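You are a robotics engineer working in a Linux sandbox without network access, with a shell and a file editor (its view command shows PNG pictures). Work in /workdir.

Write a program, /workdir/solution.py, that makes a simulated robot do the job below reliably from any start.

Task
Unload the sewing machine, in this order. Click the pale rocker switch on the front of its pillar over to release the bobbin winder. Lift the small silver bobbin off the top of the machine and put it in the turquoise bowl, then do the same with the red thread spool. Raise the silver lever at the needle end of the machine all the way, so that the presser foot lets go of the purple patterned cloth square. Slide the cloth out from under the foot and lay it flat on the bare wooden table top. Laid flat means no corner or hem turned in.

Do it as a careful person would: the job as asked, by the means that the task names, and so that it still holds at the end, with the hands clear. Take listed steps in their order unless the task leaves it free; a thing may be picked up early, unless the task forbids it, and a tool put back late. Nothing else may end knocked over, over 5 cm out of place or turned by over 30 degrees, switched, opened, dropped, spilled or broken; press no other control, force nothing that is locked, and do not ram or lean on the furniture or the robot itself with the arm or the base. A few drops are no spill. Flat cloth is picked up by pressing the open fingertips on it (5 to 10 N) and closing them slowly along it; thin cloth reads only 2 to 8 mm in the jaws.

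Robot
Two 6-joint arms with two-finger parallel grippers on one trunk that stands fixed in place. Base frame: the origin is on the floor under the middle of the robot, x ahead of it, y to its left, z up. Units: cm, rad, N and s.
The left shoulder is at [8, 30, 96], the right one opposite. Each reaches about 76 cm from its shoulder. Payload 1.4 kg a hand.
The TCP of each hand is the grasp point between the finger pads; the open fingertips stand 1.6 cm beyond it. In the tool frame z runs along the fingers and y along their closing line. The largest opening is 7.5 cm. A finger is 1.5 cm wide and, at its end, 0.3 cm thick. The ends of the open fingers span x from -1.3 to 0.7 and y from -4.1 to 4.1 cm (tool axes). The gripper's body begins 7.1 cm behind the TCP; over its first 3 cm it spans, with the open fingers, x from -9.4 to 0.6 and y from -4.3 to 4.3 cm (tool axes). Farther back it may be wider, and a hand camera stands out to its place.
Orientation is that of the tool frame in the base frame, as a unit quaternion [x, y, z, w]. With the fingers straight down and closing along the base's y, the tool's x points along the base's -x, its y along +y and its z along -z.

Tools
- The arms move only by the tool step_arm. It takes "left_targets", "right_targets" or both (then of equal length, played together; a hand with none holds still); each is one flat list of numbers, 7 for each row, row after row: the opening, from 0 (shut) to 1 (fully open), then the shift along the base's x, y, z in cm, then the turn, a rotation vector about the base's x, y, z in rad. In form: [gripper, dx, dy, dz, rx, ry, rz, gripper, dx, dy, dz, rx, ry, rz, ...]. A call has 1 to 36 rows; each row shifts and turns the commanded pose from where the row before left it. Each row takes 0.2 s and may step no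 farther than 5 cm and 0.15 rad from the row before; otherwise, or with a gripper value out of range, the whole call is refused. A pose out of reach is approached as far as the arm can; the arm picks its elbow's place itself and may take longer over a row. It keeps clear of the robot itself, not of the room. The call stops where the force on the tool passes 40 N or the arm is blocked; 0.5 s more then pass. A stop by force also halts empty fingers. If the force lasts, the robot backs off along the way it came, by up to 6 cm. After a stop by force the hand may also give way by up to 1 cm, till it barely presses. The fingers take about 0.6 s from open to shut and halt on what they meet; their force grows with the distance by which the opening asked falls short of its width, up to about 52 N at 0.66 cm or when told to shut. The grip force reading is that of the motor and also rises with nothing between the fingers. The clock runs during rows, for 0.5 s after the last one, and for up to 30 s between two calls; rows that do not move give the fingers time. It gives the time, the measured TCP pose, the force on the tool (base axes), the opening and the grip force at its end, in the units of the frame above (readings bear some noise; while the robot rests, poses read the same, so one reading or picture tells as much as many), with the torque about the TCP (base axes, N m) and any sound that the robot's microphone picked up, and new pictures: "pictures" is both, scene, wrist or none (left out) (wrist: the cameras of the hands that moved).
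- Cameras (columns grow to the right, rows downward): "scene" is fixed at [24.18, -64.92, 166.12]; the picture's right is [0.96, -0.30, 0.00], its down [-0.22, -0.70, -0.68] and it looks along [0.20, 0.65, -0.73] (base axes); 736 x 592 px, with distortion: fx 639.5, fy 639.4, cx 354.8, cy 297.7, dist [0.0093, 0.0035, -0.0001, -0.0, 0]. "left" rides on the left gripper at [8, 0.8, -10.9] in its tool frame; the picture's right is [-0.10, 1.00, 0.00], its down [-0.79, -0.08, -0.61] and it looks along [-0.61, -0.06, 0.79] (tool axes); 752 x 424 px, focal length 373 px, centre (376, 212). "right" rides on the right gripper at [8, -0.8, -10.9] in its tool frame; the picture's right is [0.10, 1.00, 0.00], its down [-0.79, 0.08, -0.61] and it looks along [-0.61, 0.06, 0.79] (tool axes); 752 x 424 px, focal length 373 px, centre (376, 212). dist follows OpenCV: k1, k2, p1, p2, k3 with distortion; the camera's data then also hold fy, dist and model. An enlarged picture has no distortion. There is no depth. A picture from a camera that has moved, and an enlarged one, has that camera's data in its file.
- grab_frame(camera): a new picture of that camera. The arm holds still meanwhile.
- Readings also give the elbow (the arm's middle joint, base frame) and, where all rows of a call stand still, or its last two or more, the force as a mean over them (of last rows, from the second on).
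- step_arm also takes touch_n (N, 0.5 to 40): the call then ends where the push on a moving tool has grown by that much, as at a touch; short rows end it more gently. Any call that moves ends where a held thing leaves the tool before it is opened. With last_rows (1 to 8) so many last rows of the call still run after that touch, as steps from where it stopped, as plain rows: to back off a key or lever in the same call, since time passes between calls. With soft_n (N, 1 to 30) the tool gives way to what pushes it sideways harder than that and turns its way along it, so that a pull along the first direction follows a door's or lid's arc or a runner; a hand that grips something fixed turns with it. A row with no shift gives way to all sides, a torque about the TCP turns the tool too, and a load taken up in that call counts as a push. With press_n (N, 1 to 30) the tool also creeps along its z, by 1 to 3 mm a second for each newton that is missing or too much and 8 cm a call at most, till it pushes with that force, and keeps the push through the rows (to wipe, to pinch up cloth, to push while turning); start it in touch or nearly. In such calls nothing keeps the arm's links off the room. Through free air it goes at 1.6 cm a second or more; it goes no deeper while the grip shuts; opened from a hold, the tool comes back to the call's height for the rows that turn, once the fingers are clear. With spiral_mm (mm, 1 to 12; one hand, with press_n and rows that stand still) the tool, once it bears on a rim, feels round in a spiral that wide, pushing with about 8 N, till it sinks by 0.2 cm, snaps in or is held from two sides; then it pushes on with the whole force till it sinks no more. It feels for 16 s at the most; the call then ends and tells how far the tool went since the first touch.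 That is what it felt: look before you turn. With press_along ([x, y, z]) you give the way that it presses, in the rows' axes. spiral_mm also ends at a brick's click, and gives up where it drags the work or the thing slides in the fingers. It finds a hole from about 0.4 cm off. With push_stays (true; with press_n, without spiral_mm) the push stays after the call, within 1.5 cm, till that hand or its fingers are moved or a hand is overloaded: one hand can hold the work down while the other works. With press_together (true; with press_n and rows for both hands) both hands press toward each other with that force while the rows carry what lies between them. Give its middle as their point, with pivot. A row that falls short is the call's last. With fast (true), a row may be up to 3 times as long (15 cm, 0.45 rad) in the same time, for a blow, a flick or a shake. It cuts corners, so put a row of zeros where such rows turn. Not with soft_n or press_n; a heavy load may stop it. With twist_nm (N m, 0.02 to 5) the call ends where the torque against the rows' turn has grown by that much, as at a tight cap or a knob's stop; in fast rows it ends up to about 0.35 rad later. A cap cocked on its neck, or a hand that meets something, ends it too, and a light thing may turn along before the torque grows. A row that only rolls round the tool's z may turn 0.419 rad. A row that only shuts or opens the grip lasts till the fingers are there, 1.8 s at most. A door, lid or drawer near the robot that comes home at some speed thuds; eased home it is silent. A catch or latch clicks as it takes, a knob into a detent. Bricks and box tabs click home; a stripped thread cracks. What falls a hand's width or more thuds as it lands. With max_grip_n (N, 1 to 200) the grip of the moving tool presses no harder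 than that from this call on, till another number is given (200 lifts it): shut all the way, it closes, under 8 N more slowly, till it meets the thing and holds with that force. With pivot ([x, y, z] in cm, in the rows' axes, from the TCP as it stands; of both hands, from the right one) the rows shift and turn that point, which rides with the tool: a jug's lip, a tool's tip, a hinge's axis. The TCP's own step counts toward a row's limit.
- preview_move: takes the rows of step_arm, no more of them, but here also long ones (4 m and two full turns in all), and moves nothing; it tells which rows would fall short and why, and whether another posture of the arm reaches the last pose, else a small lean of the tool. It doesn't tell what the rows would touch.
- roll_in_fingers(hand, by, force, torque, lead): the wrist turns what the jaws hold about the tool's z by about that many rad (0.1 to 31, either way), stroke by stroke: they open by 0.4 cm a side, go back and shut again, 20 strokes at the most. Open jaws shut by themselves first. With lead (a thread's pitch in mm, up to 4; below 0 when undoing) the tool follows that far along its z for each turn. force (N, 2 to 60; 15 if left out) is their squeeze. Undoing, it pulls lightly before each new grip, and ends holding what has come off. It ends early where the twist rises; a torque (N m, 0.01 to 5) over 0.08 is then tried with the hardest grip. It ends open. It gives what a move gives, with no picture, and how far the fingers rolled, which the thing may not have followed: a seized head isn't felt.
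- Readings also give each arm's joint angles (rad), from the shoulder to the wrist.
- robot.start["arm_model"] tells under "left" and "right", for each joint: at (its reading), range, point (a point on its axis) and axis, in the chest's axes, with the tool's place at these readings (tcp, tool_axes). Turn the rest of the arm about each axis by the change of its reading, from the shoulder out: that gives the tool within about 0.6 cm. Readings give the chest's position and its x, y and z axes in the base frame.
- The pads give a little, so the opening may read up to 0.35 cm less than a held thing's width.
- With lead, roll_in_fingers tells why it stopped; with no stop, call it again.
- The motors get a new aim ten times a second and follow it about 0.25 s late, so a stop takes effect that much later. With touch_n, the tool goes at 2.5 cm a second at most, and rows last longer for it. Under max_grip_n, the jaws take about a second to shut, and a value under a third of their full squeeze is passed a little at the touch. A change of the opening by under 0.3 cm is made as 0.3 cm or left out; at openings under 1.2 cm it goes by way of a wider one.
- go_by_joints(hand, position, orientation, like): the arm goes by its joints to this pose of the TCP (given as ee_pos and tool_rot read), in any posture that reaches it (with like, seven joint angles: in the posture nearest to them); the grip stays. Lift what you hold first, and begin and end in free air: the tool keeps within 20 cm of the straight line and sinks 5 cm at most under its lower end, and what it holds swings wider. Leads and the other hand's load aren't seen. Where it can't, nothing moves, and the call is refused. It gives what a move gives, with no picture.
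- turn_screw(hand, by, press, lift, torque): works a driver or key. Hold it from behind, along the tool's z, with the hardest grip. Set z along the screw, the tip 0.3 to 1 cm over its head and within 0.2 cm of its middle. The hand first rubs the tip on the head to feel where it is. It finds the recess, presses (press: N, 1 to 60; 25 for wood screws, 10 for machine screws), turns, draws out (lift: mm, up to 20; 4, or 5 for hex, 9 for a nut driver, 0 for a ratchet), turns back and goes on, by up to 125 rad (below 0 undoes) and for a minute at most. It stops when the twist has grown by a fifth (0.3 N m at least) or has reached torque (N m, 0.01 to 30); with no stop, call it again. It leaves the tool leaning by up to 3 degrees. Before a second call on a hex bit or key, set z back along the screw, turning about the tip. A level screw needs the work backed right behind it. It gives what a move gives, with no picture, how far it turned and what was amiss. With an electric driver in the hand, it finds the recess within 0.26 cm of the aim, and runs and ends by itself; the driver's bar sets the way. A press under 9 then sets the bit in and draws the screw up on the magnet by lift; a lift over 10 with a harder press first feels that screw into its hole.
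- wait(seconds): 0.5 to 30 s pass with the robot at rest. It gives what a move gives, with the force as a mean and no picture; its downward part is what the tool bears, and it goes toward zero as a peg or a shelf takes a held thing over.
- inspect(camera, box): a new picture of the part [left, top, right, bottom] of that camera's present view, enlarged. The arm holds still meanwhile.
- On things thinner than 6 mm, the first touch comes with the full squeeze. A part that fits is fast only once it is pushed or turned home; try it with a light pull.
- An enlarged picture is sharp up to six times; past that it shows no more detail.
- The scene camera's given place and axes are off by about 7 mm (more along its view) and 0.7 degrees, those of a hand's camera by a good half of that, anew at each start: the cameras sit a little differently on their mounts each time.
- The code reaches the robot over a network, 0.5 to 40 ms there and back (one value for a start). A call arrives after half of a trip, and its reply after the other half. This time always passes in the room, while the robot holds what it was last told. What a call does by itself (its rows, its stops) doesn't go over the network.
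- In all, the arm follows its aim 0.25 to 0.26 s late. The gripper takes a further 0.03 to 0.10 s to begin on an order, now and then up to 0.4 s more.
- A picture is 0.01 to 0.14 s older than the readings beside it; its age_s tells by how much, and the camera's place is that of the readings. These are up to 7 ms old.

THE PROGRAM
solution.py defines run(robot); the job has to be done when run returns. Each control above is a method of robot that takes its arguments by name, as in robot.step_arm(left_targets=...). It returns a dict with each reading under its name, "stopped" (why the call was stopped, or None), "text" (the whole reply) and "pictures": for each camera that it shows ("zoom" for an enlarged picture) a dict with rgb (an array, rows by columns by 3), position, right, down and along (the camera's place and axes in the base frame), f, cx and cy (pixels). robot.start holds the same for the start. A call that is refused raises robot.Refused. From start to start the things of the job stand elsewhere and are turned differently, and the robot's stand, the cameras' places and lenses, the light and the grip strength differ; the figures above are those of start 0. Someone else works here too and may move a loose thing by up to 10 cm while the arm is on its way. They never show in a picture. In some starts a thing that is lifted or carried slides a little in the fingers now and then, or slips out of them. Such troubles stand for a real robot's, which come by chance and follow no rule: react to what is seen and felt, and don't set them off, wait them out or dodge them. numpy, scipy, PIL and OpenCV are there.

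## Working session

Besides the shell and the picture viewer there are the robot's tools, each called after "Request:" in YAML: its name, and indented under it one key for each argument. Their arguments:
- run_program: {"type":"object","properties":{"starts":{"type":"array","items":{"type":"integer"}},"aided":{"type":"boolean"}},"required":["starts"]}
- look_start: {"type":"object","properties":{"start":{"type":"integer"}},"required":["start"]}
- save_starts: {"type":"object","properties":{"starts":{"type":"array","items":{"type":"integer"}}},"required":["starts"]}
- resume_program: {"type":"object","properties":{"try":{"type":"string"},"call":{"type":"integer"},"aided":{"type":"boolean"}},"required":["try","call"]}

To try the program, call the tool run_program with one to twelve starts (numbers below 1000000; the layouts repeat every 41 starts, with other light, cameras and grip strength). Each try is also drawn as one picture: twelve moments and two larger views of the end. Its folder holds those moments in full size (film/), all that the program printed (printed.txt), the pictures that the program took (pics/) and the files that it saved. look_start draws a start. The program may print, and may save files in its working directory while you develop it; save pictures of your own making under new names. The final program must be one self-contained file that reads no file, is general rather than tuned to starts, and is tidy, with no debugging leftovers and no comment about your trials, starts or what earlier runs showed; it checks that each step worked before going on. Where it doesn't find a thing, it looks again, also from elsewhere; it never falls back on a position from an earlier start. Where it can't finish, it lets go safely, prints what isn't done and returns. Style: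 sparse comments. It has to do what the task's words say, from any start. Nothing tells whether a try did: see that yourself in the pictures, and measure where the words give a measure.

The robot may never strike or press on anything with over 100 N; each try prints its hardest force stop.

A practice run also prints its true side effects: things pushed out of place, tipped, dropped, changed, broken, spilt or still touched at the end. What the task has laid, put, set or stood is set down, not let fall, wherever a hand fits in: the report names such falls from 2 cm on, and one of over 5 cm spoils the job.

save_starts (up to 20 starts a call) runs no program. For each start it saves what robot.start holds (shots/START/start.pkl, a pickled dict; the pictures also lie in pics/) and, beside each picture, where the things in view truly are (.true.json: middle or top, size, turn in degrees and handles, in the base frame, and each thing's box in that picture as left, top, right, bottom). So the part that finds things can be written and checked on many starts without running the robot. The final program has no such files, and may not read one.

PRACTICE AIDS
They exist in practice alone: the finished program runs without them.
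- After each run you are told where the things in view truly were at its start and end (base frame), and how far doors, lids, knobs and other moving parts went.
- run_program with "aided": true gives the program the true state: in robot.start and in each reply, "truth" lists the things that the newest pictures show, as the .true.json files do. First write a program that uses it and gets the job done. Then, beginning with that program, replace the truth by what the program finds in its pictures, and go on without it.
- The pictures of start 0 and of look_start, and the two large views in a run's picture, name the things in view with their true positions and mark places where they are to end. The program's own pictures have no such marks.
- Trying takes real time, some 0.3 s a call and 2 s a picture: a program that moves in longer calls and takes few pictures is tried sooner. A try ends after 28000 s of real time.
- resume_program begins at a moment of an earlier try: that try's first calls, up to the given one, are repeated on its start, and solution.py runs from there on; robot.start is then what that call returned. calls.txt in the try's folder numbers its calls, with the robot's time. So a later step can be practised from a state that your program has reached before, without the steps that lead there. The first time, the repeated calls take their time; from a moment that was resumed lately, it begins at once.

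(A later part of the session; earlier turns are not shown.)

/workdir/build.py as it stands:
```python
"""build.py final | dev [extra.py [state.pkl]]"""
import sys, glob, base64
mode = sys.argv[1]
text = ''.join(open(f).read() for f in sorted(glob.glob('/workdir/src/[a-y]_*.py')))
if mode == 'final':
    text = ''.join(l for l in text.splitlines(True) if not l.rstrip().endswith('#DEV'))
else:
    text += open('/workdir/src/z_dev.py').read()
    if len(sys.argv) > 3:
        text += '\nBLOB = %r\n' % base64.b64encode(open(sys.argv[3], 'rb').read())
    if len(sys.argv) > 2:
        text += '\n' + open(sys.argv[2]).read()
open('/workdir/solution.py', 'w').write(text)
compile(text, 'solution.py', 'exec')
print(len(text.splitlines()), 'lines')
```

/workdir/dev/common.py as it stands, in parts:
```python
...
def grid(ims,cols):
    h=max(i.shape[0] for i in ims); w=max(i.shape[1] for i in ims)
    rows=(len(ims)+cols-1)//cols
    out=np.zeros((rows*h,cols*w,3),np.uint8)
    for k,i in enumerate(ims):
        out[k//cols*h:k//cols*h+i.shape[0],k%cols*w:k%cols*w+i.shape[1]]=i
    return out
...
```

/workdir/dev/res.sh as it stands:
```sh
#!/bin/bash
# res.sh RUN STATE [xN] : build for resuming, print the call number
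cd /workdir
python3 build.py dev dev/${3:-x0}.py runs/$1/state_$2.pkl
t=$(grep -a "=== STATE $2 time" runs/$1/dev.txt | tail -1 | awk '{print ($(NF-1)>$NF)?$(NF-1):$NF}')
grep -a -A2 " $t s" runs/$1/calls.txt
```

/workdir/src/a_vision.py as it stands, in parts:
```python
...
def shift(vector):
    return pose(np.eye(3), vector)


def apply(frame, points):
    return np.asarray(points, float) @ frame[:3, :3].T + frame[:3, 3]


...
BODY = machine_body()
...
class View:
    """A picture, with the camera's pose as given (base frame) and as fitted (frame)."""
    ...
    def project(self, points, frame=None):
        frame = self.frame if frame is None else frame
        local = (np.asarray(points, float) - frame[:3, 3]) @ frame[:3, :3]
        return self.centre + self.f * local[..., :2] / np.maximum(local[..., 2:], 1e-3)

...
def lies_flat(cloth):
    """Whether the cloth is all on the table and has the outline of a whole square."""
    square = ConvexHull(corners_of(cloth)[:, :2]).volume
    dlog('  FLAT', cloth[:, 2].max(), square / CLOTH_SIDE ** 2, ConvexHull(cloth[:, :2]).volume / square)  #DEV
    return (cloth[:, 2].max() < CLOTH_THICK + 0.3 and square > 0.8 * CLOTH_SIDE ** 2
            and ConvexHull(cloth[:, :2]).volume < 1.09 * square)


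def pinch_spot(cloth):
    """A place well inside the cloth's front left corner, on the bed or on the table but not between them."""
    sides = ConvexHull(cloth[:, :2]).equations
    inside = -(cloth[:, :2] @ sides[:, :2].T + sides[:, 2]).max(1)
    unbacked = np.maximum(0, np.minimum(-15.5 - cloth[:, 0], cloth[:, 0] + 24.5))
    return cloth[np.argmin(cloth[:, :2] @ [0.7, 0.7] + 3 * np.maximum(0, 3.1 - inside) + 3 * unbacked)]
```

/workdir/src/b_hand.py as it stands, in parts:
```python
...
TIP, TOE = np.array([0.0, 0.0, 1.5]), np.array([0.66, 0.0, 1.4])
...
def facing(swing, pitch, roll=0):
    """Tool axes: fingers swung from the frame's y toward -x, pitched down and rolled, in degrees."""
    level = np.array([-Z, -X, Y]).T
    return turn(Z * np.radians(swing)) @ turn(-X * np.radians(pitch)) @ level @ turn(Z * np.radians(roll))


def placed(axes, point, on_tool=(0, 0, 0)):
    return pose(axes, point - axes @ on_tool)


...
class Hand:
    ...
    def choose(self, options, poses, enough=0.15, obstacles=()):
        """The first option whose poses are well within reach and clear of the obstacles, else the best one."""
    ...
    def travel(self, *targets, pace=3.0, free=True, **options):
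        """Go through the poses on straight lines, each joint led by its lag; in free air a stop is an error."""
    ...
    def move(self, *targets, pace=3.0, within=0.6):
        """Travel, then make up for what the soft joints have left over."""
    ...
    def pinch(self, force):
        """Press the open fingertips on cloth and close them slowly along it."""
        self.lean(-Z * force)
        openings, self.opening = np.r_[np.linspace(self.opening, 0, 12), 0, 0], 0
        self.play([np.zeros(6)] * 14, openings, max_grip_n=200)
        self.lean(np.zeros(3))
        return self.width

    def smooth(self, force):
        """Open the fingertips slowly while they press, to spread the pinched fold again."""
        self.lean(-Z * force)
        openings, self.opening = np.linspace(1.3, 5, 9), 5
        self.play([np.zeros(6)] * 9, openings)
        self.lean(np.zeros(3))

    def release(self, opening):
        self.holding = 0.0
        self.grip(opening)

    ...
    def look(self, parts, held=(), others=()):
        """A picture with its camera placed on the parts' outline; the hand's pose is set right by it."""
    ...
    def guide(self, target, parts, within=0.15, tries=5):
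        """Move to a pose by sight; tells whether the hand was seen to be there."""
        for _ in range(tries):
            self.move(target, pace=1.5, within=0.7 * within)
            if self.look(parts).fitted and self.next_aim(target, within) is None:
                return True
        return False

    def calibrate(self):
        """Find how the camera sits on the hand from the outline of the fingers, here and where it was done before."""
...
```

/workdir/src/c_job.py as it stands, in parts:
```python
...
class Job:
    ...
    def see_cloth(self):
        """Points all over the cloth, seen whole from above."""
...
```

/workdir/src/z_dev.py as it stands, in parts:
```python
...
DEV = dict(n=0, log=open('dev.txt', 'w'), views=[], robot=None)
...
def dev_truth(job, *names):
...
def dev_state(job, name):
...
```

```bash
cd /workdir && for s in 2 3 5 7 9 10 11; do echo == $s; grep -a -E "TRUTH unsewn|FLAT" runs/032_start$s/dev.txt | tail -n +3 | sed 's/TRUTH unsewn pot holder//' | awk 'NR%2{a=$0;next}{printf "%s | %.2f %.2f\n", a, $3, $4}' | cut -c1-220; done; cat dev/x0.py; ls dev
```

```text
== 2
   [-34.65  -2.97   0.4 ] {'lies_open': 1.0, 'top_z': 76.9} [[-40.9, -9.5, 0.6], [-28.5, -9.1, 0.3], [-28.3, 3.3, 0.3], [-40.9, 3.0, 0.3]] | 0.92 1.11
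   [-35.14  -3.04   0.4 ] {'lies_open': 1.0, 'top_z': 77.1} [[-41.8, -9.3, 0.6], [-29.2, -9.4, 0.3], [-28.6, 3.2, 0.3], [-41.1, 3.2, 0.3]] | 0.91 1.13
   [-41.3   -2.69   0.4 ] {'lies_open': 1.0, 'top_z': 77.3} [[-48.9, -7.4, 1.3], [-36.9, -10.0, 0.3], [-33.5, 2.1, 0.3], [-46.0, 4.2, 0.3]] | 0.88 1.14
   [-43.06  -3.04   0.5 ] {'lies_open': 0.99, 'top_z': 77.8} [[-49.8, -8.8, 1.3], [-37.9, -9.6, 0.3], [-36.1, 2.8, 0.3], [-48.7, 2.9, 0.3]] | 0.85 1.13
   [-43.06  -3.04   0.5 ] {'lies_open': 0.99, 'top_z': 77.8} [[-49.8, -8.8, 1.3], [-37.9, -9.6, 0.3], [-36.1, 2.8, 0.3], [-48.7, 2.9, 0.3]] | 0.85 1.14
== 3
   [-33.59  -3.61   0.4 ] {'lies_open': 1.0, 'top_z': 76.8} [[-41.1, -8.7, 0.8], [-28.8, -10.9, 0.3], [-26.1, 1.3, 0.3], [-38.5, 3.5, 0.3]] | 0.91 1.11
   [-41.3   -3.39   0.4 ] {'lies_open': 1.0, 'top_z': 77.0} [[-49.0, -8.7, 0.9], [-37.1, -10.6, 0.3], [-33.7, 1.6, 0.3], [-46.2, 3.4, 0.3]] | 0.75 1.22
   [-41.37  -3.32   0.4 ] {'lies_open': 1.0, 'top_z': 76.8} [[-49.1, -8.6, 0.8], [-36.9, -10.6, 0.3], [-33.7, 1.6, 0.3], [-46.2, 3.5, 0.3]] | 0.85 1.20
   [-43.63  -2.47   0.4 ] {'lies_open': 1.0, 'top_z': 77.0} [[-49.4, -9.5, 0.7], [-37.9, -8.5, 0.3], [-37.3, 4.0, 0.3], [-50.0, 2.9, 0.3]] | 0.36 1.21
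   [-43.63  -2.47   0.4 ] {'lies_open': 1.0, 'top_z': 77.0} [[-49.4, -9.5, 0.7], [-37.9, -8.5, 0.3], [-37.3, 4.0, 0.3], [-50.0, 2.9, 0.3]] | 0.87 1.14
== 5
   [-33.23  -3.39   0.4 ] {'lies_open': 1.0, 'top_z': 76.8} [[-41.2, -7.8, 0.6], [-29.2, -11.1, 0.3], [-25.4, 0.8, 0.3], [-37.6, 4.1, 0.3]] | 0.91 1.11
   [-41.72  -3.39   0.5 ] {'lies_open': 0.99, 'top_z': 78.1} [[-47.5, -10.3, 1.1], [-36.8, -9.6, 0.3], [-35.1, 2.9, 0.3], [-47.8, 2.1, 0.3]] | 0.85 1.14
   [-42.71  -2.55   0.7 ] {'lies_open': 0.88, 'top_z': 79.0} [[-47.9, -9.8, 1.4], [-38.6, -8.5, 0.3], [-36.3, 3.9, 0.3], [-48.7, 2.2, 0.3]] | 0.75 1.17
   [-43.49  -3.18   0.6 ] {'lies_open': 0.9, 'top_z': 78.8} [[-49.1, -10.3, 1.3], [-39.2, -9.3, 0.3], [-36.8, 3.2, 0.3], [-49.4, 1.9, 0.3]] | 0.80 1.16
   [-43.7  -2.4   0.5] {'lies_open': 0.98, 'top_z': 78.4} [[-49.7, -9.3, 1.2], [-38.5, -8.5, 0.3], [-37.2, 4.1, 0.3], [-49.9, 3.0, 0.3]] | 0.86 1.14
== 7
   [-34.72  -3.04   0.4 ] {'lies_open': 1.0, 'top_z': 77.1} [[-40.9, -9.7, 0.5], [-28.5, -9.1, 0.3], [-28.4, 3.3, 0.3], [-40.9, 3.0, 0.3]] | 0.91 1.11
   [-42.    -3.39   0.4 ] {'lies_open': 1.0, 'top_z': 77.1} [[-50.4, -7.3, 0.5], [-39.0, -11.3, 0.3], [-33.7, 0.1, 0.3], [-45.6, 4.2, 0.3]] | 0.91 1.12
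   [-41.65  -3.18   0.5 ] {'lies_open': 1.0, 'top_z': 77.4} [[-50.0, -7.0, 0.7], [-38.8, -11.1, 0.3], [-33.3, 0.2, 0.3], [-45.3, 4.4, 0.3]] | 0.77 1.17
   [-45.89  -3.18   0.4 ] {'lies_open': 0.99, 'top_z': 77.2} [[-52.9, -8.9, 0.4], [-41.1, -9.8, 0.3], [-38.7, 2.2, 0.3], [-51.1, 3.5, 0.3]] | 0.89 1.11
   [-45.89  -3.18   0.4 ] {'lies_open': 0.99, 'top_z': 77.2} [[-52.9, -8.9, 0.4], [-41.1, -9.8, 0.3], [-38.7, 2.2, 0.3], [-51.1, 3.5, 0.3]] | 0.88 1.12
== 9
   [-34.44  -3.18   0.7 ] {'lies_open': 0.79, 'top_z': 78.7} [[-41.6, -8.2, 0.3], [-28.9, -8.6, 0.3], [-30.4, 3.5, 0.3], [-35.5, 2.3, 0.3]] | 0.59 1.23
   [-41.93  -4.03   0.6 ] {'lies_open': 0.85, 'top_z': 78.6} [[-48.9, -9.7, 0.6], [-36.1, -9.4, 0.3], [-37.8, 3.1, 0.3], [-43.8, 1.5, 0.3]] | 0.62 1.23
   [-41.65  -4.03   0.6 ] {'lies_open': 0.85, 'top_z': 78.4} [[-48.5, -9.8, 0.6], [-35.9, -9.5, 0.3], [-37.2, 3.1, 0.3], [-43.7, 1.6, 0.3]] | 0.62 1.20
   [-42.14  -3.11   0.7 ] {'lies_open': 0.8, 'top_z': 78.6} [[-49.4, -9.1, 0.6], [-37.2, -8.8, 0.3], [-37.2, 3.8, 0.3], [-44.0, 2.0, 0.3]] | 0.61 1.17
   [-42.99  -3.54   0.7 ] {'lies_open': 0.81, 'top_z': 78.7} [[-50.1, -9.5, 0.5], [-37.6, -9.1, 0.3], [-38.3, 3.6, 0.3], [-44.8, 1.8, 0.3]] | 0.63 1.17
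== 10
   [-34.15  -3.46   0.6 ] {'lies_open': 0.97, 'top_z': 78.9} [[-41.1, -9.3, 0.5], [-28.6, -9.6, 0.3], [-28.6, 3.0, 0.8], [-38.1, 2.9, 0.3]] | 0.80 1.16
   [-34.51  -3.39   0.4 ] {'lies_open': 1.0, 'top_z': 77.0} [[-41.8, -9.3, 0.6], [-29.6, -10.3, 0.3], [-27.4, 2.2, 0.3], [-40.0, 3.0, 0.3]] | 0.91 1.12
   [-42.36  -2.9    0.5 ] {'lies_open': 1.0, 'top_z': 77.5} [[-49.4, -8.9, 1.3], [-37.6, -9.8, 0.3], [-35.2, 2.7, 0.3], [-47.7, 3.2, 0.3]] | 0.74 1.23
   [-42.36  -2.9    0.5 ] {'lies_open': 1.0, 'top_z': 77.5} [[-49.4, -8.9, 1.3], [-37.6, -9.8, 0.3], [-35.2, 2.7, 0.3], [-47.7, 3.2, 0.3]] | 0.74 1.19
   [-43.49  -4.6    0.4 ] {'lies_open': 1.0, 'top_z': 77.5} [[-49.4, -11.9, 0.6], [-36.8, -10.1, 0.3], [-37.8, 2.5, 0.5], [-50.0, 0.8, 0.3]] | 0.69 1.28
== 11
   [-32.95  -3.25   0.4 ] {'lies_open': 1.0, 'top_z': 77.2} [[-41.0, -8.1, 0.9], [-28.8, -10.6, 0.3], [-25.0, 1.4, 0.6], [-37.5, 3.7, 0.3]] | 0.95 1.12
   [-41.93  -3.32   0.4 ] {'lies_open': 1.0, 'top_z': 77.5} [[-49.3, -8.4, 1.2], [-37.7, -10.5, 0.3], [-34.4, 1.7, 0.5], [-47.0, 3.3, 0.3]] | 0.76 1.19
   [-41.93  -3.32   0.4 ] {'lies_open': 1.0, 'top_z': 77.5} [[-49.3, -8.4, 1.2], [-37.7, -10.5, 0.3], [-34.4, 1.7, 0.5], [-47.0, 3.3, 0.3]] | 0.76 1.19
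   [-41.93  -3.32   0.4 ] {'lies_open': 1.0, 'top_z': 77.5} [[-49.3, -8.4, 1.2], [-37.7, -10.5, 0.3], [-34.4, 1.7, 0.5], [-47.0, 3.3, 0.3]] | 0.75 1.19
   [-41.93  -3.32   0.4 ] {'lies_open': 1.0, 'top_z': 77.5} [[-49.3, -8.4, 1.2], [-37.7, -10.5, 0.3], [-34.4, 1.7, 0.5], [-47.0, 3.3, 0.3]] | 0.70 1.20

F.pkl
ba.pkl
ba.py
clear.py
common.py
fing0.py
fit.pkl
fit2.pkl
fit3.pkl
head0.py
id1.py
id2.py
id3.py
id4.py
id5.py
joint.py
kin.py
lib.py
looks.pkl
looks.py
model0.py
pin.py
reach.py
res.sh
sheet.py
sum.py
t1.py
t10.py
t11.py
t12.py
t13.py
t14.py
t15.py
t16.py
t17.py
t18.py
t19.py
t2.py
t20.py
t21.py
t22.py
t3.py
t3b.py
t3c.py
t4.py
t5.py
t6.py
t7.py
t8.py
t9.py
v0.py
x0.py
x1.py
x2.py
x3.py
x4.py
```

```bash
cd /workdir && cat > dev/x5.py <<'E'
def dev_cloth(job):
    r = job.robot.grab_frame(camera='scene')
    v = View(r['pictures']['scene'])
    p = v.project(apply(job.left.machine, [-26, -3, 3]))
    b = [int(p[0]-70), int(p[1]-55), int(p[0]+70), int(p[1]+55)]
    z = job.robot.inspect(camera='scene', box=b)
    im = z['pictures']['zoom']['rgb']
    DEV['z'] = DEV.get('z', 0) + 1
    cv2.imwrite('z%02d.jpg' % DEV['z'], cv2.resize((255*(im/255.)**0.7).astype(np.uint8), (420, 330))[..., ::-1])
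    dev_truth(job, 'unsewn pot holder')

_lay = Job.lay_cloth
def once(self):
    _lay(self)
    dev_cloth(self)
    self.see_cloth()
    return True
Job.lay_cloth = once
E
cat > dev/zs.py <<'E'
import sys,glob,cv2,numpy as np
from common import grid
ims=[]
for run in sys.argv[2:]:
    d=sorted(glob.glob(f'/workdir/runs/{run}*'),key=len)[0]
    ims+=[cv2.imread(f) for f in sorted(glob.glob(d+'/z*.jpg'))]
cv2.imwrite('/workdir/view/a.png',grid(ims,int(sys.argv[1])))
E
bash dev/res.sh 032_start9 6 x5
```

```text
1330 lines
109 143.0 s step_arm
110 144.1 s step_arm
111 144.1 s grab_frame
```

Request:
resume_program:
  try: "032_start9"
  call: 109
  aided: true

```text
start 9: the program ran to its end; ended at 188 s after 46 calls; force stops 0; side effects: none; picture: runs/033_start9/film.png
truly, at the start (base frame, cm): bobbin winder clutch middle [76.9, -22.1, 95.0], turned to 16.0 degrees (shut 0.0, open 16.0); bobbin middle [81.0, -20.2, 101.2], turned -135.0 degrees; turquoise bowl middle [58.5, -26.3, 78.5], turned -24.0 degrees; red thread spool middle [75.7, -14.8, 102.4], turned -135.0 degrees; presser foot lever middle [60.4, 2.1, 90.3], turned to 50.0 degrees (shut 0.0, open 50.0); unsewn pot holder middle [62.3, -3.8, 81.8], its own corners [[52.9, -3.5, 81.9], [61.8, -12.7, 81.8], [71.4, -4.3, 81.8], [62.5, 5.0, 81.8]], 100% lying open; mending table top [47.4, 14.8, 76.0], turned -45.0 degrees; iron heat dial middle [52.0, 28.6, 83.9], turned to 0.0 degrees (shut 0.0, open 270.0); iron middle [50.9, 29.7, 83.6], turned -45.0 degrees; iron cord middle [39.4, 52.8, 80.9]; iron plug middle [41.6, 60.0, 99.0], turned -45.0 degrees; thread tension knob middle [59.9, -4.5, 94.5], turned to 0.0 degrees (shut 0.0, open 240.0); creased tea towel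 middle [8.7, 40.8, 77.5], its own corners [[-13.3, 44.4, 77.5], [10.4, 20.7, 77.5], [28.8, 36.6, 77.5], [5.0, 60.4, 77.5]], 100% lying open; table ironing board middle [8.5, 41.0, 76.7], turned -45.0 degrees; presser foot middle [63.4, -1.7, 83.7], slid to 1.2 (shut 0.0, open 1.2); stitch length knob middle [76.5, -22.5, 89.0], turned to 0.0 degrees (shut 0.0, open 180.0)
truly, at the end (base frame, cm): bobbin winder clutch middle [76.9, -22.1, 95.1], turned to 0.0 degrees (shut 0.0, open 16.0); bobbin middle [58.1, -24.5, 77.4], turned 102.0 degrees; turquoise bowl middle [58.6, -26.3, 78.5], turned -24.0 degrees; red thread spool middle [58.5, -26.7, 77.9], turned -78.0 degrees; presser foot lever middle [59.9, 2.6, 92.0], turned to 0.0 degrees (shut 0.0, open 50.0); unsewn pot holder middle [45.6, 9.3, 76.7], its own corners [[36.9, 12.8, 76.3], [43.4, 2.3, 76.3], [53.9, 8.4, 76.7], [49.4, 14.2, 76.3]], 80% lying open; mending table top [47.4, 14.8, 76.0], turned -45.0 degrees; iron heat dial middle [52.0, 28.6, 83.9], turned to 0.0 degrees (shut 0.0, open 270.0); thread tension knob middle [59.9, -4.5, 94.5], turned to 0.0 degrees (shut 0.0, open 240.0); iron middle [50.9, 29.7, 83.6], turned -45.0 degrees; presser foot middle [63.4, -1.7, 84.9], slid to 0.0 (shut 0.0, open 1.2); creased tea towel middle [8.7, 40.8, 77.5], its own corners [[-13.3, 44.4, 77.5], [10.4, 20.7, 77.5], [28.8, 36.6, 77.5], [5.0, 60.4, 77.5]], 100% lying open; table ironing board middle [8.5, 41.0, 76.7], turned -45.0 degrees
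truly, parts that move: bobbin winder clutch turns from 0 (shut) to 16 (open) degrees: 16 at the start, -0 to 16 on the way, 0 at the end; presser foot lever turns from 0 (shut) to 50 (open) degrees: 50 at the start, -0 to 50 on the way, 0 at the end; iron heat dial turns from 0 (shut) to 270 (open) degrees: 0 at the start, 0 to 0 on the way, 0 at the end; thread tension knob turns from 0 (shut) to 240 (open) degrees: 0 at the start, 0 to 0 on the way, 0 at the end; presser foot slides from 0 (shut) to 12 (open) mm: 12 at the start, -0 to 12 on the way, 0 at the end; stitch length knob turns from 0 (shut) to 180 (open) degrees: 0 at the start, 0 to 0 on the way, 0 at the end; sewing machine flywheel turns from 0 (shut) to 360 (open) degrees: -0 at the start, -0 to -0 on the way, 0 at the end; sewing machine crank turns from 0 (shut) to 360 (open) degrees: -0 at the start, -0 to -0 on the way, 0 at the end
```

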